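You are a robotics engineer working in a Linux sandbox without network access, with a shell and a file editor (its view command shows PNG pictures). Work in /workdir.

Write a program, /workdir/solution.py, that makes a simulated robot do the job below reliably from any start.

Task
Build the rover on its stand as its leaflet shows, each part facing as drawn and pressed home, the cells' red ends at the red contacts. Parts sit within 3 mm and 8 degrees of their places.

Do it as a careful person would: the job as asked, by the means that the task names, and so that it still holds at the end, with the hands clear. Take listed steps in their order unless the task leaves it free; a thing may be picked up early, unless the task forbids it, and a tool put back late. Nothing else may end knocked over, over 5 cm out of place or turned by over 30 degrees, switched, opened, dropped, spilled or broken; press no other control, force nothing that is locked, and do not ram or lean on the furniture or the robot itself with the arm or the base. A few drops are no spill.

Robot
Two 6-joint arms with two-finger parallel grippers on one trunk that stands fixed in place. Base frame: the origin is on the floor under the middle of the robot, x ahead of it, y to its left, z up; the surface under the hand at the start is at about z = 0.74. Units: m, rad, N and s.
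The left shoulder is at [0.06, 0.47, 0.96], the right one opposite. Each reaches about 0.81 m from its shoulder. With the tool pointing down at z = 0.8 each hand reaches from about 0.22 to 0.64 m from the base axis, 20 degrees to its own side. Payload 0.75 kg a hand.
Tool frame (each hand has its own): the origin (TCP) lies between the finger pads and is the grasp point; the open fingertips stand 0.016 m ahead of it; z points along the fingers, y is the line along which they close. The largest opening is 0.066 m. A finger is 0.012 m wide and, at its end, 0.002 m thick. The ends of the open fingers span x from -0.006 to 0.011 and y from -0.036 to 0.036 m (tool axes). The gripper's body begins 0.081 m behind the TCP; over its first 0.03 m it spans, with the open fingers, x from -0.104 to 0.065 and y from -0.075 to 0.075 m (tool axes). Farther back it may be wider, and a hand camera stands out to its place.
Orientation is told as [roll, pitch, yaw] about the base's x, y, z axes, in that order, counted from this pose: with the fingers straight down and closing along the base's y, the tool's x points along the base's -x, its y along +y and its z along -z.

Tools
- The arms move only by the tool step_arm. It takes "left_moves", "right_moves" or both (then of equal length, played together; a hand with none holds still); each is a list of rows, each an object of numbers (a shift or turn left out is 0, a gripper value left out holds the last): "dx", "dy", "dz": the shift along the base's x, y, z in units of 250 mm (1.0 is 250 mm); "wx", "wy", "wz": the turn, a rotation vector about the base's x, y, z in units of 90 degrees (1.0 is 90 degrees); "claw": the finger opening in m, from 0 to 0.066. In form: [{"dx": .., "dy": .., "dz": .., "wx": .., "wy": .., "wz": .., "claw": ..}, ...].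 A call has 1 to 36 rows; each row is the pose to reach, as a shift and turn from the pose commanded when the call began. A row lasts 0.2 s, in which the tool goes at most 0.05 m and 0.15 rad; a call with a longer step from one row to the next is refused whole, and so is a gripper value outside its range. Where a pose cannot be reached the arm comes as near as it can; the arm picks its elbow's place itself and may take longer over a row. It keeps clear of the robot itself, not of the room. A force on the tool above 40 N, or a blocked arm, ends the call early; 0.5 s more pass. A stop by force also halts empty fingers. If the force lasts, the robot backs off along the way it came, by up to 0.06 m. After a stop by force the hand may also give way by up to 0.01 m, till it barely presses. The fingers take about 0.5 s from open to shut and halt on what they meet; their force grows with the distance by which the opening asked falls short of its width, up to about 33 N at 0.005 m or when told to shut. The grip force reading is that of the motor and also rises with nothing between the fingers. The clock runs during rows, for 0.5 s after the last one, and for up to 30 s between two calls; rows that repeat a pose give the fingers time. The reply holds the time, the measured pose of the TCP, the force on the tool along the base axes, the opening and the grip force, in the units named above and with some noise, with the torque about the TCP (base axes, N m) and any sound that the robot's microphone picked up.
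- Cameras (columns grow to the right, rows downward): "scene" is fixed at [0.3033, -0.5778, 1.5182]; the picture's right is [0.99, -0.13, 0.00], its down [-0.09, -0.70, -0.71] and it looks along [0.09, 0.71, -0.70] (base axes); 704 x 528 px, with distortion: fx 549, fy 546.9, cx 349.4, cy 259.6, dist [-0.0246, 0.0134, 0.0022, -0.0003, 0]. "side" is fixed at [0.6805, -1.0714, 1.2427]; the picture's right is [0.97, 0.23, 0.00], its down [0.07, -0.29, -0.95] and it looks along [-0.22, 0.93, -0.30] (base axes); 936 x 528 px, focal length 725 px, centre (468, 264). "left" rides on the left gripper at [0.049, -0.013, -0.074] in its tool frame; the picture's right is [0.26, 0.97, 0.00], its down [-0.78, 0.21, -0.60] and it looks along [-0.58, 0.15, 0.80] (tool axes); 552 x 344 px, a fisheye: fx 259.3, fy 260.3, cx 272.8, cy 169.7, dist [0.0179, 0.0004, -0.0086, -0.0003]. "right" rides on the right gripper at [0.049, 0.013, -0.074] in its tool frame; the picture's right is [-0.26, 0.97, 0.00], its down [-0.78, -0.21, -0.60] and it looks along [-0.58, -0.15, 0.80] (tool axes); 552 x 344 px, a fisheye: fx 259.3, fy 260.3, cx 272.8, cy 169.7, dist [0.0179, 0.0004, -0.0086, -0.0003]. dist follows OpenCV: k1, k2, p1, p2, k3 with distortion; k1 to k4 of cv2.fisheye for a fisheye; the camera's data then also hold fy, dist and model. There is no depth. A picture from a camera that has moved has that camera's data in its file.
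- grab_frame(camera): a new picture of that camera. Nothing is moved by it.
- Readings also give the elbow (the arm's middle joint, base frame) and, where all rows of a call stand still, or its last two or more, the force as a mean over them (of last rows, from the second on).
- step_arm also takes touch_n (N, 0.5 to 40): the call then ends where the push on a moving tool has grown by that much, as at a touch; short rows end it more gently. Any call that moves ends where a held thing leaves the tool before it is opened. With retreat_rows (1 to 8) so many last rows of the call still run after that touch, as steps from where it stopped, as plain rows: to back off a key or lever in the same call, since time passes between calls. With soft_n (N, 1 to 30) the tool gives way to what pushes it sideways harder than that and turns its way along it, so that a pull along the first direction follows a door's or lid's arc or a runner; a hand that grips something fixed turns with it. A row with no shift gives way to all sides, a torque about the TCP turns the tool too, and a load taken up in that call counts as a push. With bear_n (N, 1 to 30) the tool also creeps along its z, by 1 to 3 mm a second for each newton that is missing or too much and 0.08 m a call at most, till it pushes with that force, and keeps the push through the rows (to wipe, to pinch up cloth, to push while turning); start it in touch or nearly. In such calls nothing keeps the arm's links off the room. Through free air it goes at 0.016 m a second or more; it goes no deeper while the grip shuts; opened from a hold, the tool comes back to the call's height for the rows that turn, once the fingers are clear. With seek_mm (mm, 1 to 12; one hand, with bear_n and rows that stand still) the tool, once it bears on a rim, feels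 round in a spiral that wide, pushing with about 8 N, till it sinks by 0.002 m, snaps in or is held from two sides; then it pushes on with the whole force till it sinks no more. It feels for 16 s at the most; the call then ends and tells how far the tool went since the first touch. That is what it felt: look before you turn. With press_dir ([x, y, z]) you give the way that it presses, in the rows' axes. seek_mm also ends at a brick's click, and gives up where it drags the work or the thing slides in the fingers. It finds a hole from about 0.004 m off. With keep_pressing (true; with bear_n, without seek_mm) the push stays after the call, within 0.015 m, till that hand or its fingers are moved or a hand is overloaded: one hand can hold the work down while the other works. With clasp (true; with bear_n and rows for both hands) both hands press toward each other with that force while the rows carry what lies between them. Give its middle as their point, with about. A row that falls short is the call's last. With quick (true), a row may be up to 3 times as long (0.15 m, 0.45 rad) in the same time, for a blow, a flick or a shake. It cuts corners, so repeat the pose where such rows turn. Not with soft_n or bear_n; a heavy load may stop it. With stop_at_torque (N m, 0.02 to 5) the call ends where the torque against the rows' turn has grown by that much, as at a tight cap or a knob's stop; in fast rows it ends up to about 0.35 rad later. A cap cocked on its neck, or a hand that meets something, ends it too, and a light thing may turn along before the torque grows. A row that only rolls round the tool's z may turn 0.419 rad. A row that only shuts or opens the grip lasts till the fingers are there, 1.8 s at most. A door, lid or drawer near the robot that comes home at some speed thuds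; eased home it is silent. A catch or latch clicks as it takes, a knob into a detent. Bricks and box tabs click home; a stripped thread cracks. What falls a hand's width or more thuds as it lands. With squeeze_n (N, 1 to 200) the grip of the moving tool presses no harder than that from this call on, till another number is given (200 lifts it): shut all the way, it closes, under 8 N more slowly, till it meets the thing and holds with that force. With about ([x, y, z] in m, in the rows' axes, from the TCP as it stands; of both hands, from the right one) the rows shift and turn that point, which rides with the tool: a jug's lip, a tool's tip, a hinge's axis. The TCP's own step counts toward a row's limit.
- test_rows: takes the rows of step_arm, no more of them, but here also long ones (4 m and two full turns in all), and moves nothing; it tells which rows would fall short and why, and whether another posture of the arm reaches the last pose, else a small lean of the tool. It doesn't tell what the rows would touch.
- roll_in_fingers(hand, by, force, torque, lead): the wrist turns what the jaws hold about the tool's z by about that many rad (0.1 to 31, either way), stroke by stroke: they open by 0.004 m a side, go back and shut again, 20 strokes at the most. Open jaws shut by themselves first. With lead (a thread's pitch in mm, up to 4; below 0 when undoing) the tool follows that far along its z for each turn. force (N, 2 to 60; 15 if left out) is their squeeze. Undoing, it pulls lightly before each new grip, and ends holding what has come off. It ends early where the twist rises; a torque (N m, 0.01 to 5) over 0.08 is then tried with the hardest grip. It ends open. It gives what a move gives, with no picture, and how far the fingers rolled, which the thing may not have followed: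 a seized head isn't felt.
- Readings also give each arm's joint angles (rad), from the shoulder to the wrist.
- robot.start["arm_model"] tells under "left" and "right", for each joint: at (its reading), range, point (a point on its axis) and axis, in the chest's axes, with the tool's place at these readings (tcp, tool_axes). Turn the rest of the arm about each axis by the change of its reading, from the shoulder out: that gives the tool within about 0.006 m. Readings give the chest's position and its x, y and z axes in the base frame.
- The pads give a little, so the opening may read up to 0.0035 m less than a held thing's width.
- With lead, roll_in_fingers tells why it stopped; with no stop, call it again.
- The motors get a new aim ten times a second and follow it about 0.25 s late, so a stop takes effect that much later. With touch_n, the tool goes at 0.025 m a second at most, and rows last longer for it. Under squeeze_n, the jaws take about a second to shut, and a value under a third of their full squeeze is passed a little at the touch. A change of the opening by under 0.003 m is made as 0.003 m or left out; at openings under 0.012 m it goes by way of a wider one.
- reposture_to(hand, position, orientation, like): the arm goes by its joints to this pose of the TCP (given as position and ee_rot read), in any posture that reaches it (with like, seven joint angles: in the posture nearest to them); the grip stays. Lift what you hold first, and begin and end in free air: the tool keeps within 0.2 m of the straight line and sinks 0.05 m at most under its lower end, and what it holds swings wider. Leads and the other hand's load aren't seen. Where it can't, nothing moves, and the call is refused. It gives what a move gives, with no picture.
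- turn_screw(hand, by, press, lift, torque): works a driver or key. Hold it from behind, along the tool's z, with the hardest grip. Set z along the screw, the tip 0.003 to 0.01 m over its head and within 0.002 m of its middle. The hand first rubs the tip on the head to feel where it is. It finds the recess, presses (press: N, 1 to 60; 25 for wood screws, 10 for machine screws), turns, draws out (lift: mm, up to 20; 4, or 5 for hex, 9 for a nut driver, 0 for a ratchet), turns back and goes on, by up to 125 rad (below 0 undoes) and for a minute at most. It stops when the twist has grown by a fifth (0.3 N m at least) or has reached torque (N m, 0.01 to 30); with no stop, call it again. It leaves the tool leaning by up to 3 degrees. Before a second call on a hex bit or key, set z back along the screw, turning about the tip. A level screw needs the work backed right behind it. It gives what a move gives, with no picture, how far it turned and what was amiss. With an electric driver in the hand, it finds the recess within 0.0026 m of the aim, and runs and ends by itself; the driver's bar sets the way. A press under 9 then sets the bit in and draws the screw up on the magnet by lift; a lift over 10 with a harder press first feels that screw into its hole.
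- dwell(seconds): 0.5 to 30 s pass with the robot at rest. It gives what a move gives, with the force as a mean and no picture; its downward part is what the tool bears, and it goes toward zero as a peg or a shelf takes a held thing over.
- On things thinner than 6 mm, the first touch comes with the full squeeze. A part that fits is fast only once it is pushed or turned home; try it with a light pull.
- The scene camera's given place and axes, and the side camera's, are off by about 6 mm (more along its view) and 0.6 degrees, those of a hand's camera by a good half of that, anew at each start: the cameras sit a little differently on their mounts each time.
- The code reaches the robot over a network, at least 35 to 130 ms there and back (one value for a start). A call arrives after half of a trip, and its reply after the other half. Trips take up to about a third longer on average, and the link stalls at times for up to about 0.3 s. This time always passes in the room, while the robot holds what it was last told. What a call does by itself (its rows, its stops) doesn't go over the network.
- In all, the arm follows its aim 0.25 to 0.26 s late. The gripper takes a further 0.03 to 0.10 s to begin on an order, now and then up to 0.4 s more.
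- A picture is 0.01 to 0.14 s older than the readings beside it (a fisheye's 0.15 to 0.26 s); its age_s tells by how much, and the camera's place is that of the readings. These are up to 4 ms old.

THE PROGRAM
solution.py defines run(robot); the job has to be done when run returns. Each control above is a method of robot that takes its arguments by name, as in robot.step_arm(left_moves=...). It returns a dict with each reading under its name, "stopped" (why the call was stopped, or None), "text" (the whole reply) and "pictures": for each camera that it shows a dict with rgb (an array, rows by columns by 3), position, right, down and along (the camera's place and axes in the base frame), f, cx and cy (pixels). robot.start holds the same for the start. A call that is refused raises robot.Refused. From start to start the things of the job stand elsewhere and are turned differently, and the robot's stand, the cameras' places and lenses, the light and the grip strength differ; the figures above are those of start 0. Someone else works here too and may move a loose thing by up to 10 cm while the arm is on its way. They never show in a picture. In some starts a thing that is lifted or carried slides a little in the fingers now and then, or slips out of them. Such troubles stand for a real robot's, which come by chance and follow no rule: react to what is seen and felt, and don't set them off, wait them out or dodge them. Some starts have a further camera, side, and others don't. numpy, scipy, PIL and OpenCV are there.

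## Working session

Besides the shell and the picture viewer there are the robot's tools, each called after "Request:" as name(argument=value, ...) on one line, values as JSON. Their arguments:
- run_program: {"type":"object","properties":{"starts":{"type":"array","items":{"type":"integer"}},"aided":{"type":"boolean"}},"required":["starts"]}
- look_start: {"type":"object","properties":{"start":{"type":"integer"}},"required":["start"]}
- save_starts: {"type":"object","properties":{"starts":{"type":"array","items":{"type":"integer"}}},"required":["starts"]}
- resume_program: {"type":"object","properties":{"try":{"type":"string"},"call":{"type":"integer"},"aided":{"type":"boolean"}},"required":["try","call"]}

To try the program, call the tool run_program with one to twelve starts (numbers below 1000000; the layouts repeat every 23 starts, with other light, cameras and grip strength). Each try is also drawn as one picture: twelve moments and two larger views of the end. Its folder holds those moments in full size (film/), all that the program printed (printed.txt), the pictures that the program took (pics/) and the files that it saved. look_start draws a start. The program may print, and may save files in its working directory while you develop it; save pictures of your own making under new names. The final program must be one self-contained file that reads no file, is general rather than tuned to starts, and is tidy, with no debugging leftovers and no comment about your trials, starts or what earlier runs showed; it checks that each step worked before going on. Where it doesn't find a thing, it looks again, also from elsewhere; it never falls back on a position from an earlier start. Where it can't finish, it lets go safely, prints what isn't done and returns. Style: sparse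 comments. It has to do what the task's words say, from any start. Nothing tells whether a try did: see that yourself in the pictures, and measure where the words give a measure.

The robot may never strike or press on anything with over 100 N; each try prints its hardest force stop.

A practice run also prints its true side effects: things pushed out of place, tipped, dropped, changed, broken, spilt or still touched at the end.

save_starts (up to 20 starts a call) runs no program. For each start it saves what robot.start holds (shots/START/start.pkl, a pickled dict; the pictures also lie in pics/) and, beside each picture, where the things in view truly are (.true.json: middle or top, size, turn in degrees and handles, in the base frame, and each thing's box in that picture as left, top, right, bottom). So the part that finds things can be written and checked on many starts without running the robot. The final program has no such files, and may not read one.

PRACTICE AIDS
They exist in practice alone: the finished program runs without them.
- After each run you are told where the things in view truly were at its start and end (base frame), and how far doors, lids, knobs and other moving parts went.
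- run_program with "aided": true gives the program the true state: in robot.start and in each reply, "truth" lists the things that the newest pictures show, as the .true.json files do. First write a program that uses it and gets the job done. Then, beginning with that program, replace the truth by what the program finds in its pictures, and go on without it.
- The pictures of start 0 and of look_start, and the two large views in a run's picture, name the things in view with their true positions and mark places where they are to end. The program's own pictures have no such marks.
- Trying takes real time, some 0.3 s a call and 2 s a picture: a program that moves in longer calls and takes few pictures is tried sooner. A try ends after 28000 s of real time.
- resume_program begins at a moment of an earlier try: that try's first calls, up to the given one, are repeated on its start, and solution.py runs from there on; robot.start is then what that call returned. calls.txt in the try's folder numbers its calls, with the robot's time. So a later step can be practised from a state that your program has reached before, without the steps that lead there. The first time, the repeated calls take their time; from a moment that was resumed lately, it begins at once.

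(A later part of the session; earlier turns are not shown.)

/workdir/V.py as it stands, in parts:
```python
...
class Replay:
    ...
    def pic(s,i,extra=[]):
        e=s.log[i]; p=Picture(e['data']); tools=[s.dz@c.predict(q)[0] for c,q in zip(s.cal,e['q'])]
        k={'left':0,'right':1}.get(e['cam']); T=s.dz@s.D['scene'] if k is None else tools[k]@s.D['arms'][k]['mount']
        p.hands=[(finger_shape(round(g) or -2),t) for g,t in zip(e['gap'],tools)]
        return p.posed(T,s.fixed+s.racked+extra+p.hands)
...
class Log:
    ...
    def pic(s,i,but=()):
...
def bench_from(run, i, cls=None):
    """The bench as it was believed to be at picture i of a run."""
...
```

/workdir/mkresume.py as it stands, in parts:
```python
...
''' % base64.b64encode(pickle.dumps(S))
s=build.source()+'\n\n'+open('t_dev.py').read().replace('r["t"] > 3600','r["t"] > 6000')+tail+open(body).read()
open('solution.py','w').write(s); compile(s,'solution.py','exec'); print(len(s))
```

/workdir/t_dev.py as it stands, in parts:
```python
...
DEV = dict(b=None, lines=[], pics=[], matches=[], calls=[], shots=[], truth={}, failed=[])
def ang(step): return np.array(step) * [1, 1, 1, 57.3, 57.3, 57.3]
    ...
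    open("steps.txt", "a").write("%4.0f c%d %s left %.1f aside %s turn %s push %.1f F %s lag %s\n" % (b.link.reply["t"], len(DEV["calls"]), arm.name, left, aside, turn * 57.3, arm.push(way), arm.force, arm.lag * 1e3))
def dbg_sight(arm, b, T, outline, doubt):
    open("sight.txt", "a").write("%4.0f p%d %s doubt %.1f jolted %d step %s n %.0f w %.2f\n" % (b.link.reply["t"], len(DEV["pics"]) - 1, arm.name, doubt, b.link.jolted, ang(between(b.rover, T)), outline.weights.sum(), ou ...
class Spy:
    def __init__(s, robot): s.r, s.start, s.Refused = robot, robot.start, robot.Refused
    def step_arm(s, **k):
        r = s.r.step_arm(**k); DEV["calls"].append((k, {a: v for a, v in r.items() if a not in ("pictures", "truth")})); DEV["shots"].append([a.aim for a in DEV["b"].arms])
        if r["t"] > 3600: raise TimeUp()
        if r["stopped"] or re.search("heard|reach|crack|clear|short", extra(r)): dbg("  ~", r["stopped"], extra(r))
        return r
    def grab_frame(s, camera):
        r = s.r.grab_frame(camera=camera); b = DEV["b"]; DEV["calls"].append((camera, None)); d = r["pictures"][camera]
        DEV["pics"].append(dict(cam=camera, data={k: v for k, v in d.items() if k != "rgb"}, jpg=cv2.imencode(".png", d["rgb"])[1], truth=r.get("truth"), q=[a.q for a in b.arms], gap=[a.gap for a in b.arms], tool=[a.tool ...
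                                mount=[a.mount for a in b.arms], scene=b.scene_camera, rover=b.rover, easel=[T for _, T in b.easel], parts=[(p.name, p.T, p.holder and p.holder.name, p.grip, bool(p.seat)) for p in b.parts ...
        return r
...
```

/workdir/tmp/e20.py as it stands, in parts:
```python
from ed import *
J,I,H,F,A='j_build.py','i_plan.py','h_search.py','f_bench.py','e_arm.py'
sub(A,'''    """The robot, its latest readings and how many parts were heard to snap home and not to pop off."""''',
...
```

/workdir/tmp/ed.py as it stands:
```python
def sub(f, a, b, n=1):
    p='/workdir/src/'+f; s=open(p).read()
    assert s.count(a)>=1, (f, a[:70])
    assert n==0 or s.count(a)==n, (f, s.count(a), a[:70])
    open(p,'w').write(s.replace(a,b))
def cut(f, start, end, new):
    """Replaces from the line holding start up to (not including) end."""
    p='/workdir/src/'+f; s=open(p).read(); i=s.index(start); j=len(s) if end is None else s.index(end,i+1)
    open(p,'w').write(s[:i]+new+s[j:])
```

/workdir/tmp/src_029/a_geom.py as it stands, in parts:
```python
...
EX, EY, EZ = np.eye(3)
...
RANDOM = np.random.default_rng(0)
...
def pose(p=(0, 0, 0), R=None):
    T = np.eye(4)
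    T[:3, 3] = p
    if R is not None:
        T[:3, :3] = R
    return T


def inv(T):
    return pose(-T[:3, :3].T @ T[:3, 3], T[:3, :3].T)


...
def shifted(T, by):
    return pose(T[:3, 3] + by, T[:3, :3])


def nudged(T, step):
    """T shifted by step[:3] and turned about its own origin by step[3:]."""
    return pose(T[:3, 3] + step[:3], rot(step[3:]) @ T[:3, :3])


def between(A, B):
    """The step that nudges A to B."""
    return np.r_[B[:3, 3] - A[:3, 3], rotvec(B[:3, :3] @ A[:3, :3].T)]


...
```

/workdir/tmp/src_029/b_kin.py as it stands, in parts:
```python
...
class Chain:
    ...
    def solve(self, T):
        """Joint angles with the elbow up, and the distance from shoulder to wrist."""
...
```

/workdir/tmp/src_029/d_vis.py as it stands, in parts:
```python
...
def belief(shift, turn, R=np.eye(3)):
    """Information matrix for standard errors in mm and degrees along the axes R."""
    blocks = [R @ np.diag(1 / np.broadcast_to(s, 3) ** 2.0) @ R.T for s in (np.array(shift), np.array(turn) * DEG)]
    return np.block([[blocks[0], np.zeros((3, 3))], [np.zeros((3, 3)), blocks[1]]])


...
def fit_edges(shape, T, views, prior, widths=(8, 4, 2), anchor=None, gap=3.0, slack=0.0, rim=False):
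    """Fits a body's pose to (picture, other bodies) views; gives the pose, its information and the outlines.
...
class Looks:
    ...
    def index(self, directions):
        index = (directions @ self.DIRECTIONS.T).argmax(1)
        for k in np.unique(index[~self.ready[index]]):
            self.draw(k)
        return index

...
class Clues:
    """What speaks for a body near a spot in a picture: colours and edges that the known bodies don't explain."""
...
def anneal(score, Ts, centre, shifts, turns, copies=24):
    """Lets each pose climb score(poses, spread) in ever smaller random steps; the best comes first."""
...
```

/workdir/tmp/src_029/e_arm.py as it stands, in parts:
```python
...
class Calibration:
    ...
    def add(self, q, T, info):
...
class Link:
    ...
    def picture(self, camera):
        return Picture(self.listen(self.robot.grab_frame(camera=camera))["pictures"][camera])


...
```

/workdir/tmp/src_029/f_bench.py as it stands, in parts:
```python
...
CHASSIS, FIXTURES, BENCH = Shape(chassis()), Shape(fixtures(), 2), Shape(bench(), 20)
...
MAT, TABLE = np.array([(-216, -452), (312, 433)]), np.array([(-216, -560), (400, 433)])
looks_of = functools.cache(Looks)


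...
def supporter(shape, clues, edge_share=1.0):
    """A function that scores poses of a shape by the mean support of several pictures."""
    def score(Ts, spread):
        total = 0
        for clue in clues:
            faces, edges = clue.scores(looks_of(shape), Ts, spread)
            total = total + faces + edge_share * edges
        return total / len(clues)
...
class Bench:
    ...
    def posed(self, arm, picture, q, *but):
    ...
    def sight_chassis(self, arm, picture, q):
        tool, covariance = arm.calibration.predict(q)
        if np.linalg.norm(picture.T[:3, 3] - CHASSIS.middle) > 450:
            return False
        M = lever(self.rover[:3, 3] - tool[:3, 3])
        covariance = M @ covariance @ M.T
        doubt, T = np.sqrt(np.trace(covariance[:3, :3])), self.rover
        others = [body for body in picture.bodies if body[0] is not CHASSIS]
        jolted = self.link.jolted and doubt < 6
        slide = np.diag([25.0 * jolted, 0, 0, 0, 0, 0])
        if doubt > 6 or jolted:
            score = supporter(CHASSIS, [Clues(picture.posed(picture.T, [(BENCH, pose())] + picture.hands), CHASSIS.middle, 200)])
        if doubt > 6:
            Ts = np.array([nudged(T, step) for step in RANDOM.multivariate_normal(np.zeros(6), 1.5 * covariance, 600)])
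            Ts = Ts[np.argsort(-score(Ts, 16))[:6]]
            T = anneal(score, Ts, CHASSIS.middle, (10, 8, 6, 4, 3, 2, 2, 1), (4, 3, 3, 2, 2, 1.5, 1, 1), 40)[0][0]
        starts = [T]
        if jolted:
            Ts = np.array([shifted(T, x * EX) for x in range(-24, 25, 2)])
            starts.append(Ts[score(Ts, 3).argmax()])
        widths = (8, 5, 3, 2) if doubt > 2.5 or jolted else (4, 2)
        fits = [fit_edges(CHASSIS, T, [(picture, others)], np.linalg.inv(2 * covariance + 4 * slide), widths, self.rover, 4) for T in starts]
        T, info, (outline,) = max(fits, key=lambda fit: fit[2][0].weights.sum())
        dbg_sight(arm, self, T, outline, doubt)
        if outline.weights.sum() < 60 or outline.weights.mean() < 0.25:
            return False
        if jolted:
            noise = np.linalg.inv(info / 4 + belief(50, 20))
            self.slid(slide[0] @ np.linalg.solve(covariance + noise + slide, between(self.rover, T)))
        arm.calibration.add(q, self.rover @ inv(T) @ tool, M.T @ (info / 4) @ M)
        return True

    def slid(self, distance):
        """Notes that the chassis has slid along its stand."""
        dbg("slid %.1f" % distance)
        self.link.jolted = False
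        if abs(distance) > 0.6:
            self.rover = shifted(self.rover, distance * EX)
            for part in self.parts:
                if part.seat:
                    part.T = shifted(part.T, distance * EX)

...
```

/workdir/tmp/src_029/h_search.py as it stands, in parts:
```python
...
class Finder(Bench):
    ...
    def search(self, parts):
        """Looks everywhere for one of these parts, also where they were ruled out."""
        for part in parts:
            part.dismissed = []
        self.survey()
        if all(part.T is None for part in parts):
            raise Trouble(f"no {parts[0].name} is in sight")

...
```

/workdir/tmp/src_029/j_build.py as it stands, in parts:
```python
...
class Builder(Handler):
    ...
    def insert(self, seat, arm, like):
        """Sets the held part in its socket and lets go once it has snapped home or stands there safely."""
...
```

View /workdir/tmp/a.png

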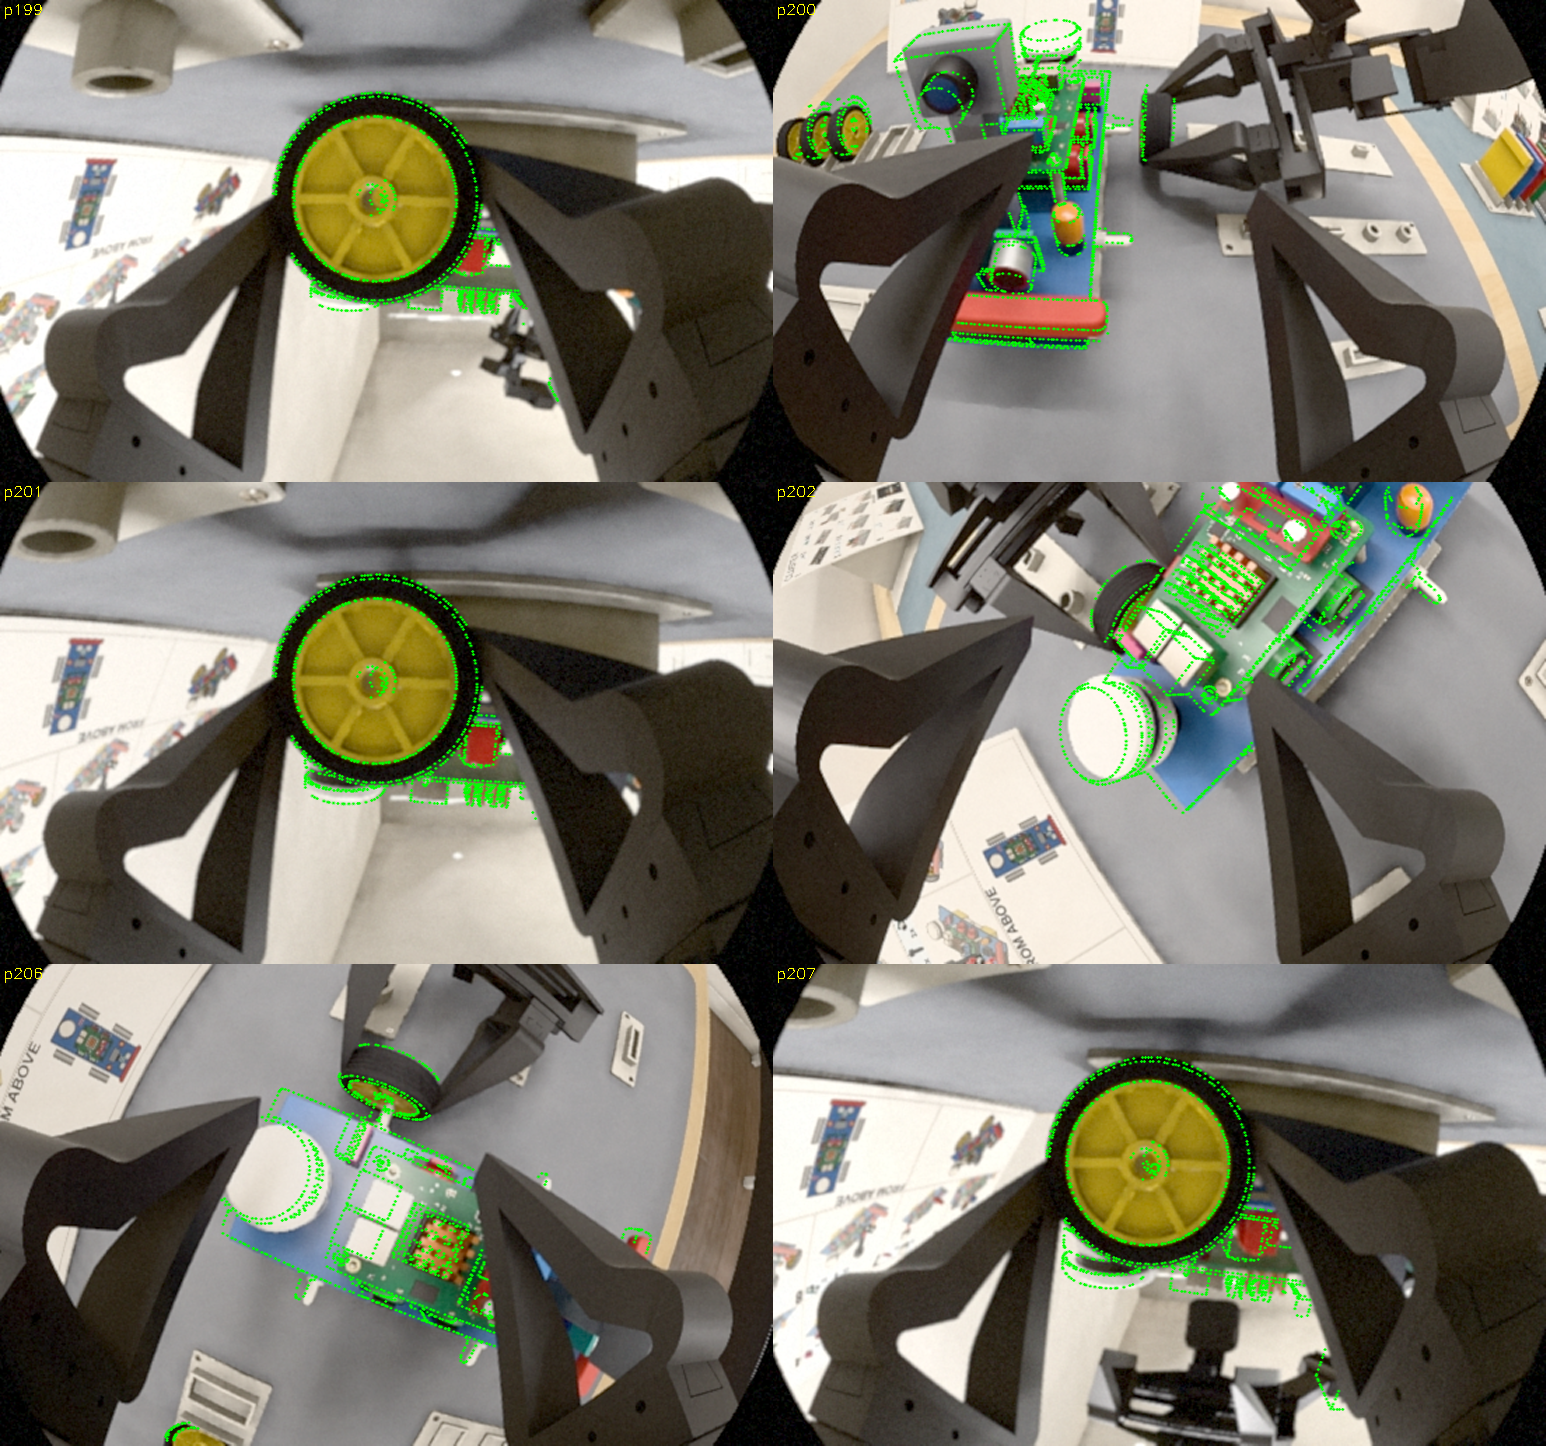

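```bash
cd /workdir/tmp; python - <<'E'
from ed import *
cut('f_bench.py','        jolted = self.link.jolted and doubt < 6\n','    def slid(self, distance):','''        score = supporter(CHASSIS, [Clues(picture.posed(picture.T, [(BENCH, pose())] + picture.hands), CHASSIS.middle, 200)])

        def fit(T, sliding):
            widths = (8, 5, 3, 2) if doubt > 2.5 or sliding else (4, 2)
            prior = np.linalg.inv(2 * covariance + 4 * sliding * SLIDE)
            T, info, (outline,) = fit_edges(CHASSIS, T, [(picture, others)], prior, widths, self.rover, 4)
            return T, info, outline.weights, sliding

        if doubt > 6:
            Ts = np.array([nudged(T, step) for step in RANDOM.multivariate_normal(np.zeros(6), 1.5 * covariance, 600)])
            Ts = Ts[np.argsort(-score(Ts, 16))[:6]]
            T = anneal(score, Ts, CHASSIS.middle, (10, 8, 6, 4, 3, 2, 2, 1), (4, 3, 3, 2, 2, 1.5, 1, 1), 40)[0][0]
        fits = [fit(T, self.link.jolted and doubt < 6)]
        if doubt < 6:
            Ts = np.array([shifted(T, x * EX) for x in range(-30, 31, 2)])
            fits.append(fit(Ts[score(Ts, 3).argmax()], True))
        odds = 1 if self.link.jolted else 1.3
        T, info, weights, sliding = fits[-1] if fits[-1][2].sum() > odds * fits[0][2].sum() else fits[0]
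        dbg_sight(arm, self, T, weights, doubt, fits)
        if weights.sum() < 60 or weights.mean() < 0.25:
            return False
        if sliding:
            noise = np.linalg.inv(info / 4 + belief(50, 20))
            self.slid(SLIDE[0] @ np.linalg.solve(covariance + noise + SLIDE, between(self.rover, T)))
        arm.calibration.add(q, self.rover @ inv(T) @ tool, M.T @ (info / 4) @ M)
        return True

''')
sub('f_bench.py','looks_of = functools.cache(Looks)\n','SLIDE = np.diag([25.0, 0, 0, 0, 0, 0])\nlooks_of = functools.cache(Looks)\n')
E
cd ..; python - <<'E'
s=open('t_dev.py').read()
i=s.index('def dbg_sight'); j=s.index('class Spy')
s=s[:i]+'''def dbg_sight(arm, b, T, weights, doubt, fits):
    open("sight.txt", "a").write("%4.0f p%d %s doubt %.1f jolted %d step %s n %.0f w %.2f %s\\n" % (b.link.reply["t"], len(DEV["pics"]) - 1, arm.name, doubt, b.link.jolted, ang(between(b.rover, T)), weights.sum(), weights.mean() if len(weights) else 0, [("%.1f" % (f[0] - b.rover)[0, 3], round(f[2].sum())) for f in fits]))
'''+s[j:]
open('t_dev.py','w').write(s)
E
cat > tmp/sg.py <<'E'
# sg.py RUN first last [step]: replays sightings with the believed poses
import sys; sys.path.insert(0,'/workdir')
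import V
from V import *
run=sys.argv[1]; L,b=bench_from(run,int(sys.argv[2])); out=[]
V.dbg_sight=lambda arm,b,T,w,doubt,fits: out.append((doubt,[((f[0]-b.rover)[0,3],f[2].sum(),f[2].mean() if len(f[2]) else 0) for f in fits]))
pred=[a.calibration.predict for a in b.arms]; t0=time.time(); n=0
for i in range(int(sys.argv[2]),min(int(sys.argv[3])+1,len(L.pics)),int(sys.argv[4]) if len(sys.argv)>4 else 1):
    e=L.pics[i]; k={'left':0,'right':1}.get(e['cam'])
    if k is None: continue
    a=b.arms[k]; cov=pred[k](e['q'][k])[1]; a.calibration.predict=lambda q:(e['tool'][k],cov); a.calibration.add=lambda *x:None
    b.rover=e['rover']; b.link.jolted=False; sl=[]; b.slid=sl.append; out.clear()
    ok=b.sight_chassis(a,L.pic(i),e['q'][k]); n+=1
    if out and (sl or os.environ.get('ALL')): print(i,e['cam'],ok,'doubt %.1f'%out[0][0],np.array(out[0][1]).round(2).tolist(),np.round(sl,1),flush=True)
print(run,n,'pics',(time.time()-t0)/n)
E
ALL=1 OMP_NUM_THREADS=1 python tmp/sg.py 029_start148 196 230
```

```text
196 left True doubt 1.4 [[0.25, 150.96, 0.5], [0.1, 151.98, 0.51]] []
197 right True doubt 1.6 [[-0.58, 93.24, 0.28], [-0.62, 95.0, 0.28]] []
198 right False doubt 1.7 [[-0.5, 47.66, 0.33], [-0.38, 47.4, 0.32]] []
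199 right False doubt 1.8 [[-0.42, 14.39, 0.38], [17.13, 8.23, 0.28]] []
200 left True doubt 1.4 [[-0.75, 128.48, 0.28], [-0.97, 128.36, 0.28]] []
201 right False doubt 1.8 [[-0.32, 17.51, 0.36], [17.58, 4.92, 0.2]] []
202 left True doubt 1.5 [[-2.45, 54.64, 0.16], [-8.57, 95.63, 0.27]] [-8.3]
203 right False doubt 1.7 [[-0.51, 7.31, 0.1], [-18.35, 6.63, 0.12]] []
204 left True doubt 1.8 [[-0.09, 78.01, 0.16], [-5.87, 184.15, 0.34]] [-5.4]
205 right False doubt 1.8 [[-0.65, 4.6, 0.08], [-29.81, 3.37, 0.09]] []
206 left True doubt 1.2 [[0.15, 88.91, 0.38], [-5.2, 135.75, 0.55]] [-5.3]
207 right False doubt 1.7 [[-0.9, 5.07, 0.07], [-28.31, 3.61, 0.11]] []
208 left True doubt 1.8 [[-2.01, 94.11, 0.19], [-5.83, 190.61, 0.35]] [-5.3]
209 right False doubt 1.8 [[-0.6, 4.33, 0.11], [-17.77, 3.59, 0.13]] []
210 left True doubt 1.2 [[0.93, 91.61, 0.4], [-4.53, 140.07, 0.56]] [-4.5]
211 right False doubt 1.7 [[-0.47, 4.4, 0.07], [-28.85, 4.1, 0.11]] []
212 right False doubt 1.8 [[-0.69, 3.77, 0.08], [27.45, 17.05, 0.2]] []
213 right False doubt 1.8 [[1.12, 20.78, 0.11], [20.27, 42.79, 0.25]] []
214 left True doubt 0.9 [[0.2, 92.4, 0.4], [-3.51, 134.8, 0.55]] [-3.7]
215 right True doubt 1.7 [[-0.65, 22.91, 0.09], [-2.11, 81.76, 0.35]] [-2.4]
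216 left True doubt 1.8 [[-0.74, 82.49, 0.17], [-5.93, 172.23, 0.32]] [-5.]
217 right False doubt 1.7 [[-1.01, 27.62, 0.1], [24.84, 51.63, 0.25]] []
218 left False doubt 2.2 [[1.19, 50.75, 0.23], [-10.18, 48.6, 0.23]] []
219 right True doubt 1.7 [[-0.86, 25.06, 0.1], [-2.35, 94.54, 0.39]] [-2.9]
220 left True doubt 1.8 [[-1.3, 87.58, 0.18], [-6.62, 174.35, 0.32]] [-5.5]
221 right True doubt 1.7 [[-1.27, 28.64, 0.1], [11.99, 71.78, 0.28]] [9.9]
222 left True doubt 0.9 [[-0.26, 92.61, 0.4], [-3.96, 139.89, 0.57]] [-4.]
223 right False doubt 1.7 [[-1.21, 23.68, 0.11], [23.1, 47.39, 0.23]] []
224 left True doubt 1.8 [[-1.1, 83.94, 0.17], [-6.82, 172.3, 0.32]] [-5.6]
225 right True doubt 1.7 [[-1.09, 25.41, 0.1], [-9.96, 86.8, 0.33]] [-10.5]
226 right False doubt 1.7 [[0.1, 16.01, 0.08], [19.11, 39.58, 0.23]] []
227 right True doubt 1.6 [[-0.2, 47.23, 0.22], [-5.96, 111.33, 0.46]] [-4.1]
228 right False doubt 1.8 [[0.07, 4.51, 0.64], [-11.49, 5.2, 0.27]] []
229 right True doubt 1.3 [[-1.86, 72.74, 0.16], [-9.81, 175.22, 0.33]] [-10.4]
230 right False doubt 1.7 [[-1.05, 31.93, 0.17], [27.96, 46.7, 0.3]] []
029_start148 35 pics 0.41460067885262625
```

```bash
cd /workdir; (OMP_NUM_THREADS=1 python tmp/sg.py 029_start138 20 300; OMP_NUM_THREADS=1 python tmp/sg.py 029_start143 20 300;  OMP_NUM_THREADS=1 python tmp/sg.py 029_start157 20 300) > tmp/o1.txt & (OMP_NUM_THREADS=1 python tmp/sg.py 029_start140 20 300; OMP_NUM_THREADS=1 python tmp/sg.py 029_start146 20 300; OMP_NUM_THREADS=1 python tmp/sg.py 029_start152 20 300) > tmp/o2.txt; wait; cat tmp/o1.txt tmp/o2.txt; for r in runs/029*; do echo $r $(grep -o "slid -*[0-9.]*" $r/dbg.txt | cut -d' ' -f2); done
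```

```text
029_start138 191 pics 0.33681692003579666
029_start143 186 pics 0.3246455025929277
029_start157 251 pics 0.30968855956636104
029_start140 239 pics 0.31975574074429947
029_start146 209 pics 0.3050671467940773
029_start152 214 pics 0.32183488061494914
runs/029_start138 -0.1 -0.3 0.2 -0.9 -0.0 -0.2 -0.1 0.4 0.0 0.2 0.7 0.1 0.2 -0.3 -0.3 0.9 -0.8
runs/029_start140 -0.5 -0.2 0.3 -0.2 -0.1 -0.3 -0.1 -0.1 -0.2 0.7 -0.2 -0.2 0.3 -0.4 -0.7 0.2 -0.2
runs/029_start143 0.4 -0.7 0.5 -0.3 -0.3 0.3 0.7 -1.0 0.4 0.0 0.1 0.6 0.0 -0.1 0.7 -0.3
runs/029_start146 -0.0 -0.4 0.5 -0.7 0.3 0.8 0.4 -0.2 0.4 0.5 -0.1 -0.4 -0.2 -0.8 0.4
runs/029_start148 -0.7 1.4 1.3 0.3 1.6 0.3 -0.8 0.6 0.3 -0.6 0.7 1.1 0.8 1.6 -1.9 -3.8
runs/029_start151 0.1 -0.1 0.0 -0.4 -0.1 0.1 -0.1 -0.3 0.9 -0.0 -0.0 -0.9 0.5 -0.4 0.4 0.4
runs/029_start152 0.4 -0.5 -0.6 0.0 0.6 -0.3 -0.8 0.2 -0.1 0.1 0.4 0.5 0.3 0.7 -0.3 0.3 -0.1
runs/029_start157 -0.4 0.5 -0.2 -0.1 0.4 0.5 -0.1 -0.2 0.4 0.1 0.0 0.4 0.4 -0.1 0.1 0.2
```

```bash
cd /workdir; sed -n '/^def fixtures/,/^def /p' src/c_models.py; sed -n '/^def fit_edges/,/^def /p' src/d_vis.py
```

```text
def fixtures():
    plates = [((7.3, 0), (88, 41.2)), ((-97.5, 159.5), (42, 42)), ((92.1, 239.3), (32, 95)), ((102.1, -224.2), (25, 110)),
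              ((-2.7, -224.2), (18, 100)), ((-102.6, -214.2), (13, 35)), ((-67.5, 274.6), (30, 19.5))]
    pockets = [((102.1, -224.2), (9.3, 7.8), 16.7), ((102.1, -296.2), (4.3, 8.1), 15.7), ((-2.7, -156.2), (5.9, 16), 12.8),
               ((-2.7, -216.2), (4.1, 10.4), 11.7), ((-102.6, -214.2), (5.9, 18.3), 12.8)]
    pockets += [((x, 159.8), (12.5, 35.8), 10) for x in (-115.7, -75.7)]
    pockets += [((92.2, 171 + 46 * k), (26.5, 13.4), 14) for k in range(4)]
    solids = [box("white", at, half, (0, 4)) for at, half in plates]
    solids += [box("white", at, half, (4, top), 2.9) for at, half, top in pockets]
    solids += [rod("white", (-2.7, y), [(7.0, 4), (7.0, 12.9)], 3.8) for y in (-258.1, -298.1)]
    solids += [box("white", (-67.5, y), (30, 4), (4, 10)) for y in (259.1, 289.5)]
    return solids + [rod("white", (102.1, -146.2), [(9.8, 4), (9.8, 16.8)], 6.3), box("white", (7.3, 0), (73, 14), (4, 51))]


def bench():
def fit_edges(shape, T, views, prior, widths=(8, 4, 2), anchor=None, gap=3.0, slack=0.0, rim=False):
    """Fits a body's pose to (picture, other bodies) views; gives the pose, its information and the outlines.

    slack is how many mm each view may be off across its line of sight; with rim only clear silhouette edges count."""
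    anchor = T if anchor is None else anchor
    ties = [trust(picture, shape, T, slack) for picture, _ in views]
    own = [T] * len(views)
    for width in widths:
        outlines = [Outline(p, shape, A, others, gap).match(width) for (p, others), A in zip(views, own)]
        for o in outlines if rim else ():
            o.scores *= (o.sides[:, :1] != o.sides[:, 1:]) * (o.scores > 0.3)
        lines = [o.linear(A) for o, A in zip(outlines, own)]
        offsets, steps = [between(T, A) for A in own], [np.zeros(6)] * len(views)
        held = prior @ between(T, anchor)
        for sigma in np.geomspace(width * 0.6, max(width * 0.15, 0.45), 8):
            info, pull, terms = np.zeros((6, 6)), held, []
            for outline, (now, J), offset, step, tie in zip(outlines, lines, offsets, steps, ties):
                w, r = outline.assign(now + J @ step, sigma)
                w = w / (1.0 + sigma ** 2)
                H = (J.T * w) @ J
                b, G = J.T @ (w * r) + H @ step, np.linalg.inv(H + tie)
                info, pull = info + tie @ G @ H, pull + tie @ G @ (b + H @ offset)
                terms.append((G, b - tie @ offset))
            common = np.linalg.solve(info + prior, pull)
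            steps = [G @ (b + tie @ common) for (G, b), tie in zip(terms, ties)]
        T, own = nudged(T, common), [nudged(A, step) for A, step in zip(own, steps)]
        for outline, (now, J), step in zip(outlines, lines, steps):
            outline.weights, outline.residuals = outline.assign(now + J @ step, 0.7)
    return T, (info + info.T) / 2, outlines


# ---------------------------------------------------------------- pose search

def sphere_points(n):
```

```bash
cd /workdir; cat > tmp/tx.py <<'E'
# true chassis offset along x relative to the fixtures, from single pictures
import sys; sys.path.insert(0,'/workdir')
from V import *
run=sys.argv[1]; L=Log(run)
good={int(l.split()[1][1:]):float(re.search(r' n (\d+)',l).group(1)) for l in open(f'/workdir/runs/{run}/sight.txt')}
for i,n in good.items():
    if n<int(sys.argv[2]) or i<19 or i>int(sys.argv[3]): continue
    p=L.pic(i); e=L.pics[i]; others=[b for b in p.bodies if b[0] is not CHASSIS]
    fits=[fit_edges(CHASSIS,shifted(e['rover'],x*EX),[(p,others)],belief((6,2,2),.4),(8,5,3,2),e['rover'],4) for x in (0,-6)]
    C,info,(o,)=max(fits,key=lambda f:f[2][0].weights.sum())
    E=C@inv(e['rover'])  # apparent error of the world
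    others=[(s,E@T) for s,T in p.bodies if s is not FIXTURES]
    fs=[fit_edges(FIXTURES,E@pose(x*EX),[(p,others)],belief((20,.7,.7),.15),(5,3,2),E@pose(x*EX),4) for x in (-4,0,4,8)]
    F,info,(o2,)=max(fs,key=lambda f:f[2][0].weights.sum())
    if o2.weights.sum()>40: print(i,e['cam'],'believed %.1f  measured %.1f  seen-believed %.1f  n %d %d'%(e['rover'][0,3],(inv(F)@C)[0,3],(C-e['rover'])[0,3],o.weights.sum(),o2.weights.sum()),flush=True)
E
OMP_NUM_THREADS=1 python tmp/tx.py 029_start148 85 230 > tmp/o1.txt & OMP_NUM_THREADS=1 python tmp/tx.py 029_start143 200 230 > tmp/o2.txt; wait; cat tmp/o1.txt | awk 'NR%2==0 || $1>170'; echo; awk 'NR%3==0' tmp/o2.txt
```

```text
23 right believed 0.0  measured 0.3  seen-believed 3.3  n 509 178
25 left believed 0.0  measured -1.0  seen-believed -0.8  n 563 118
27 right believed -0.7  measured -0.2  seen-believed -0.5  n 526 182
31 left believed -0.7  measured -0.6  seen-believed -0.1  n 87 239
33 right believed -0.7  measured -0.4  seen-believed -0.2  n 299 294
35 right believed -0.7  measured -0.4  seen-believed -0.5  n 308 276
37 left believed -0.7  measured 0.9  seen-believed -0.5  n 479 148
39 right believed 0.7  measured -1.6  seen-believed -1.6  n 286 218
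45 right believed 0.7  measured -2.9  seen-believed -1.0  n 131 157
49 right believed 2.0  measured 6.4  seen-believed 3.8  n 122 158
55 left believed 2.0  measured -0.4  seen-believed -8.2  n 104 158
60 right believed 2.0  measured 1.4  seen-believed -1.1  n 187 202
62 right believed 2.0  measured 0.7  seen-believed -2.4  n 215 221
64 left believed 2.0  measured 0.3  seen-believed -1.7  n 257 110
69 right believed 2.0  measured 0.0  seen-believed -0.3  n 217 218
72 right believed 2.0  measured -0.6  seen-believed -2.7  n 341 145
74 right believed 2.0  measured -2.6  seen-believed -1.6  n 147 118
76 right believed 2.0  measured 5.5  seen-believed -0.5  n 199 99
81 left believed 3.6  measured -1.1  seen-believed -4.0  n 359 169
88 left believed 3.6  measured 0.8  seen-believed -4.7  n 626 130
90 right believed 3.6  measured -3.1  seen-believed -2.1  n 508 70
92 right believed 2.8  measured -5.9  seen-believed -0.8  n 505 70
98 left believed 2.8  measured -5.5  seen-believed -2.1  n 383 225
100 right believed 2.8  measured 4.1  seen-believed -2.2  n 305 294
102 right believed 3.4  measured 4.0  seen-believed -2.5  n 306 299
109 left believed 3.4  measured 1.8  seen-believed -2.6  n 395 43
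112 left believed 3.4  measured 2.1  seen-believed -1.9  n 350 126
114 right believed 3.4  measured 0.2  seen-believed -1.3  n 238 127
122 right believed 3.4  measured 2.0  seen-believed -2.7  n 138 287
124 right believed 2.8  measured 2.1  seen-believed -2.1  n 138 281
128 right believed 2.8  measured 10.8  seen-believed 0.4  n 114 188
131 left believed 2.8  measured 2.2  seen-believed 0.0  n 114 100
134 right believed 2.8  measured 0.8  seen-believed -0.9  n 223 172
136 left believed 2.8  measured 1.0  seen-believed -0.6  n 364 120
138 right believed 3.5  measured 0.2  seen-believed -1.6  n 234 222
147 left believed 3.5  measured 0.7  seen-believed 0.1  n 266 63
154 left believed 4.6  measured 1.3  seen-believed 0.4  n 122 62
157 right believed 4.6  measured 7.7  seen-believed -2.3  n 102 227
159 right believed 4.6  measured 7.5  seen-believed -2.0  n 116 247
161 right believed 4.6  measured 0.8  seen-believed -3.7  n 183 90
163 left believed 5.3  measured 6.6  seen-believed -2.7  n 299 90
172 left believed 5.3  measured 5.7  seen-believed -3.1  n 138 333
174 left believed 5.3  measured 6.7  seen-believed -3.4  n 131 327
175 right believed 5.3  measured -4.7  seen-believed -0.4  n 163 109
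176 left believed 5.3  measured 7.5  seen-believed -2.5  n 166 397
177 left believed 7.0  measured 7.6  seen-believed -4.2  n 169 415
178 right believed 7.0  measured -3.6  seen-believed -2.2  n 144 97
184 left believed 7.0  measured -0.2  seen-believed -3.1  n 117 48
186 left believed 7.0  measured 5.7  seen-believed -4.1  n 124 159
187 right believed 7.0  measured 3.1  seen-believed -4.1  n 207 78
191 right believed 5.1  measured 2.7  seen-believed 0.3  n 208 87
196 left believed 5.1  measured -1.7  seen-believed -0.1  n 157 52
197 right believed 5.1  measured 3.2  seen-believed -1.1  n 101 182
200 left believed 5.1  measured 6.3  seen-believed -0.6  n 126 190
206 left believed 5.1  measured -0.9  seen-believed -5.0  n 137 217
208 left believed 5.1  measured -0.9  seen-believed -5.3  n 188 309
210 left believed 5.1  measured -0.1  seen-believed -4.4  n 140 205
214 left believed 5.1  measured -0.1  seen-believed -3.3  n 139 103
220 left believed 5.1  measured -0.7  seen-believed -6.4  n 174 164
222 left believed 5.1  measured -1.2  seen-believed -3.8  n 141 98

24 left believed 0.0  measured -0.9  seen-believed -0.1  n 528 70
27 right believed 0.0  measured 1.0  seen-believed 0.1  n 387 309
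34 left believed 0.0  measured 1.3  seen-believed -0.3  n 414 124
37 left believed 0.0  measured 0.3  seen-believed -0.5  n 509 244
42 right believed -0.7  measured 0.1  seen-believed 0.2  n 272 243
49 left believed -0.7  measured 0.2  seen-believed -0.2  n 271 114
52 right believed -0.7  measured 0.8  seen-believed -0.0  n 252 239
56 right believed -0.7  measured 1.0  seen-believed -0.3  n 284 250
62 left believed -0.7  measured 0.1  seen-believed 0.5  n 330 129
65 left believed -0.7  measured -0.3  seen-believed 0.1  n 346 130
72 left believed -0.7  measured -0.1  seen-believed 1.0  n 354 330
75 left believed -0.7  measured -0.5  seen-believed -0.4  n 380 369
82 right believed -0.7  measured -0.4  seen-believed -0.2  n 383 185
85 left believed -0.7  measured 0.1  seen-believed 0.1  n 275 147
92 right believed -0.7  measured 0.3  seen-believed -0.1  n 352 157
95 left believed -0.0  measured 1.2  seen-believed 0.1  n 309 88
99 right believed -0.0  measured 0.5  seen-believed 0.1  n 294 106
103 left believed -0.0  measured 0.1  seen-believed 0.7  n 279 285
108 left believed -1.0  measured -0.5  seen-believed -0.2  n 209 344
121 right believed -1.0  measured 0.5  seen-believed 0.8  n 296 108
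127 right believed -1.0  measured -0.2  seen-believed 0.5  n 367 79
131 right believed -1.0  measured 1.5  seen-believed 0.2  n 333 140
185 right believed -1.0  measured -0.8  seen-believed -0.7  n 205 220
193 left believed -1.0  measured 0.6  seen-believed 0.8  n 222 182
```

```bash
cd /workdir; cat > tmp/sr.py <<'E'
import sys,re,glob,numpy as np
np.set_printoptions(precision=2,suppress=True,linewidth=170)
for f in sorted(sum((glob.glob(f'/workdir/runs/{a}*/sight.txt') for a in sys.argv[1:]),[])):
    R={'left':[],'right':[]}
    for l in open(f):
        m=re.search(r'p(\d+) (\w+) doubt ([\d.]+) jolted (\d) step \[(.*?)\] n (\d+) w ([\d.]+)',l)
        if int(m[1])>20 and int(m[1])<200 and float(m[6])>=60 and float(m[7])>=.25: R[m[2]].append([*map(float,m[5].split()),float(m[7])])
    print(f.split('/')[-2],*[ '%s %3d %s w%.2f'%(k[0],len(v),np.sqrt((np.array(v)[:,:6]**2).mean(0)),np.mean(np.array(v)[:,6])) for k,v in R.items()])
E
python tmp/sr.py 027 028 029; head -40 runs/029_start148/sight.txt | sed -E 's/ +/ /g'
```

```text
027_start101 l  46 [0.39 0.48 0.5  0.1  0.1  0.09] w0.47 r  57 [0.64 0.53 0.52 0.11 0.1  0.12] w0.51
027_start105 l  63 [0.33 0.41 0.34 0.11 0.1  0.11] w0.49 r  54 [0.52 0.34 0.37 0.11 0.1  0.11] w0.50
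027_start112 l  43 [0.64 0.4  0.46 0.11 0.11 0.1 ] w0.50 r  72 [0.38 0.4  0.21 0.1  0.07 0.08] w0.53
027_start114 l  55 [0.55 0.4  0.28 0.11 0.1  0.12] w0.49 r  53 [0.49 0.32 0.48 0.15 0.11 0.11] w0.51
027_start93 l  61 [0.51 0.55 0.44 0.13 0.08 0.09] w0.45 r  47 [0.6  0.47 0.3  0.1  0.12 0.12] w0.44
027_start95 l  63 [0.41 0.47 0.33 0.09 0.08 0.1 ] w0.48 r  48 [0.43 0.4  0.43 0.11 0.1  0.13] w0.50
027_start96 l  14 [0.38 0.42 0.36 0.12 0.07 0.15] w0.46 r  34 [0.66 0.51 0.63 0.16 0.11 0.18] w0.53
027_start98 l  41 [0.65 0.63 0.63 0.13 0.11 0.14] w0.45 r  78 [0.4  0.42 0.47 0.11 0.1  0.11] w0.53
028_start116 l  61 [0.46 0.44 0.42 0.1  0.08 0.09] w0.53 r  52 [0.64 0.46 0.45 0.13 0.11 0.1 ] w0.50
028_start118 l  48 [0.62 0.43 0.32 0.1  0.08 0.1 ] w0.52 r  46 [0.46 0.38 0.32 0.11 0.1  0.08] w0.53
028_start119 l  58 [0.64 0.37 0.32 0.1  0.11 0.12] w0.49 r  50 [0.94 0.48 0.44 0.13 0.13 0.15] w0.50
028_start121 l  41 [0.61 0.38 0.53 0.11 0.12 0.14] w0.41 r  84 [0.48 0.41 0.42 0.11 0.09 0.11] w0.51
028_start124 l  49 [0.64 0.52 0.48 0.11 0.13 0.13] w0.48 r  66 [0.58 0.47 0.42 0.11 0.08 0.08] w0.49
028_start127 l  49 [0.34 0.3  0.34 0.08 0.1  0.11] w0.55 r  55 [0.84 0.39 0.47 0.11 0.13 0.15] w0.45
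028_start128 l  50 [0.64 0.41 0.35 0.1  0.13 0.11] w0.49 r  39 [0.86 0.51 0.38 0.1  0.12 0.12] w0.50
028_start135 l  40 [0.69 0.47 0.47 0.08 0.13 0.14] w0.40 r  88 [0.46 0.48 0.28 0.1  0.09 0.12] w0.51
029_start138 l  74 [0.47 0.37 0.27 0.11 0.12 0.12] w0.51 r  47 [0.73 0.6  0.52 0.11 0.12 0.13] w0.47
029_start140 l  74 [0.37 0.39 0.34 0.1  0.08 0.12] w0.49 r  59 [0.45 0.45 0.64 0.15 0.12 0.12] w0.48
029_start143 l  69 [0.5  0.42 0.37 0.1  0.09 0.15] w0.51 r  62 [0.66 0.36 0.39 0.11 0.09 0.11] w0.50
029_start146 l  55 [0.49 0.57 0.39 0.1  0.09 0.11] w0.52 r  65 [0.73 0.43 0.5  0.1  0.11 0.13] w0.47
029_start148 l  55 [1.31 0.99 1.69 0.25 0.75 0.33] w0.42 r  60 [1.88 0.99 1.52 0.24 0.82 0.29] w0.41
029_start151 l  64 [0.44 0.31 0.3  0.09 0.09 0.12] w0.50 r  60 [0.69 0.49 0.45 0.12 0.12 0.13] w0.49
029_start152 l  62 [0.43 0.46 0.28 0.11 0.09 0.11] w0.46 r  63 [0.65 0.44 0.35 0.1  0.13 0.13] w0.54
029_start157 l  62 [0.37 0.47 0.41 0.11 0.09 0.09] w0.55 r  50 [0.43 0.47 0.38 0.09 0.12 0.13] w0.45
 20 p4 left doubt 52.5 jolted 0 step [15.6 -1.4 2.7 -0.1 -2.7 2.5] n 484 w 0.51
 20 p4 left doubt 15.8 jolted 0 step [ 0.9 1.1 2.4 0.5 -0.1 0.2] n 422 w 0.50
 20 p4 left doubt 7.0 jolted 0 step [-0.6 0.3 -0.6 -0.2 0.2 -0.2] n 447 w 0.47
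 20 p4 left doubt 3.6 jolted 0 step [-1.2 1. -0.6 0.3 0.4 0. ] n 461 w 0.58
 37 p8 right doubt 50.3 jolted 0 step [-13.9 -0. -8.6 -1.3 3.8 1.4] n 414 w 0.46
 37 p8 right doubt 17.1 jolted 0 step [ 9.3 -0.9 11.8 0.5 -2.4 -0.4] n 423 w 0.44
 37 p8 right doubt 7.1 jolted 0 step [-1. -1.4 0.1 -0.5 1. 0.6] n 452 w 0.48
 37 p8 right doubt 2.9 jolted 0 step [ 0.7 -0.3 0.9 -0. -0.1 0. ] n 434 w 0.57
 48 p9 left doubt 7.2 jolted 0 step [-0.2 -0.6 0.8 0. -0.1 0.1] n 255 w 0.44
 56 p12 left doubt 4.3 jolted 0 step [-1.3 3.8 -1.6 0.6 0.3 0.1] n 228 w 0.48
 59 p13 left doubt 3.3 jolted 0 step [-0.5 -1. 0.2 -0.1 0.1 0. ] n 389 w 0.46
 68 p15 right doubt 5.7 jolted 0 step [0. 0. 0. 0. 0. 0.] n 0 w 0.00
 70 p16 right doubt 3.7 jolted 0 step [ 0.4 -0.1 0.2 0. 0.1 0.1] n 189 w 0.60
 103 p18 left doubt 3.0 jolted 0 step [0. 0. 0. 0. 0. 0.] n 0 w 0.00
 107 p19 left doubt 3.8 jolted 0 step [-0.4 0.4 -0.7 -0.2 0.1 -0. ] n 37 w 0.53
 111 p20 left doubt 3.5 jolted 0 step [0. 0. 0. 0. 0. 0.] n 0 w 0.00
 122 p21 left doubt 3.5 jolted 0 step [0. 0. 0. 0. 0. 0.] n 0 w 0.00
 126 p22 left doubt 2.4 jolted 0 step [-0.5 -0.1 -0.4 -0. 0.3 0.2] n 482 w 0.55
 132 p23 right doubt 6.1 jolted 0 step [ 3.4 0.7 -3.2 -0.5 -0.2 -0.2] n 509 w 0.49
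 132 p24 left doubt 1.2 jolted 0 step [-0.3 -0.2 0. -0.1 0.2 0. ] n 519 w 0.54
 146 p25 left doubt 1.2 jolted 1 step [-0.8 -0.6 0.1 -0.1 0. 0. ] n 563 w 0.51
 146 p26 left doubt 1.0 jolted 0 step [-0.1 -0.3 -0. -0.1 0. 0. ] n 560 w 0.51
 146 p27 right doubt 1.3 jolted 0 step [-0.5 -1. -0.6 -0.2 0. 0.2] n 522 w 0.48
 153 p28 left doubt 3.1 jolted 0 step [0. 0. 0. 0. 0. 0.] n 0 w 0.00
 156 p29 left doubt 4.0 jolted 0 step [ 0. -1. 0.5 -0.1 0.1 0. ] n 79 w 0.50
 161 p30 left doubt 2.8 jolted 0 step [-0.9 0.1 -0.2 -0.1 -0.1 -0. ] n 130 w 0.46
 173 p31 left doubt 1.7 jolted 0 step [-0. 0.4 0.3 -0.1 -0.1 0. ] n 87 w 0.45
 176 p32 left doubt 2.7 jolted 0 step [-0.7 -1.1 -0.4 0. 0.4 0.1] n 463 w 0.52
 182 p33 right doubt 3.0 jolted 0 step [-0.2 -0.6 0.1 -0.1 -0.1 0.1] n 298 w 0.43
 182 p34 left doubt 1.2 jolted 0 step [-0.1 0.3 0. 0.2 0. 0.1] n 451 w 0.49
 185 p35 right doubt 1.6 jolted 0 step [-0.5 -0.5 -0.2 -0.1 0. 0. ] n 305 w 0.44
 185 p36 left doubt 1.8 jolted 0 step [ 0.1 -0.3 -0.2 0. 0. 0.1] n 406 w 0.49
 202 p37 left doubt 1.2 jolted 1 step [ 1.2 -0.2 5. -0.2 1. 0.4] n 307 w 0.29
 202 p38 left doubt 1.1 jolted 0 step [ 1.1 -0.4 1.4 -0.2 -0. 0.3] n 276 w 0.28
 202 p39 right doubt 1.4 jolted 0 step [-0.7 1.3 2.1 0.1 1.1 -0.5] n 225 w 0.32
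 210 p40 right doubt 3.4 jolted 0 step [ 2.1 1.4 1.5 0.2 0.2 -0.2] n 85 w 0.33
 214 p41 right doubt 3.0 jolted 0 step [ 0.9 0.9 1.5 0.3 -0.1 -0. ] n 8 w 0.24
 220 p42 right doubt 2.5 jolted 0 step [ 1.3 -0.2 0.8 0.2 0.1 -0.3] n 59 w 0.13
 231 p43 right doubt 2.5 jolted 0 step [ 0.8 -0.9 -0.5 0.2 0.2 -0.4] n 44 w 0.14
 239 p44 right doubt 3.0 jolted 0 step [-1.3 0.2 -1.4 -0. 0.5 -0.4] n 41 w 0.36
```

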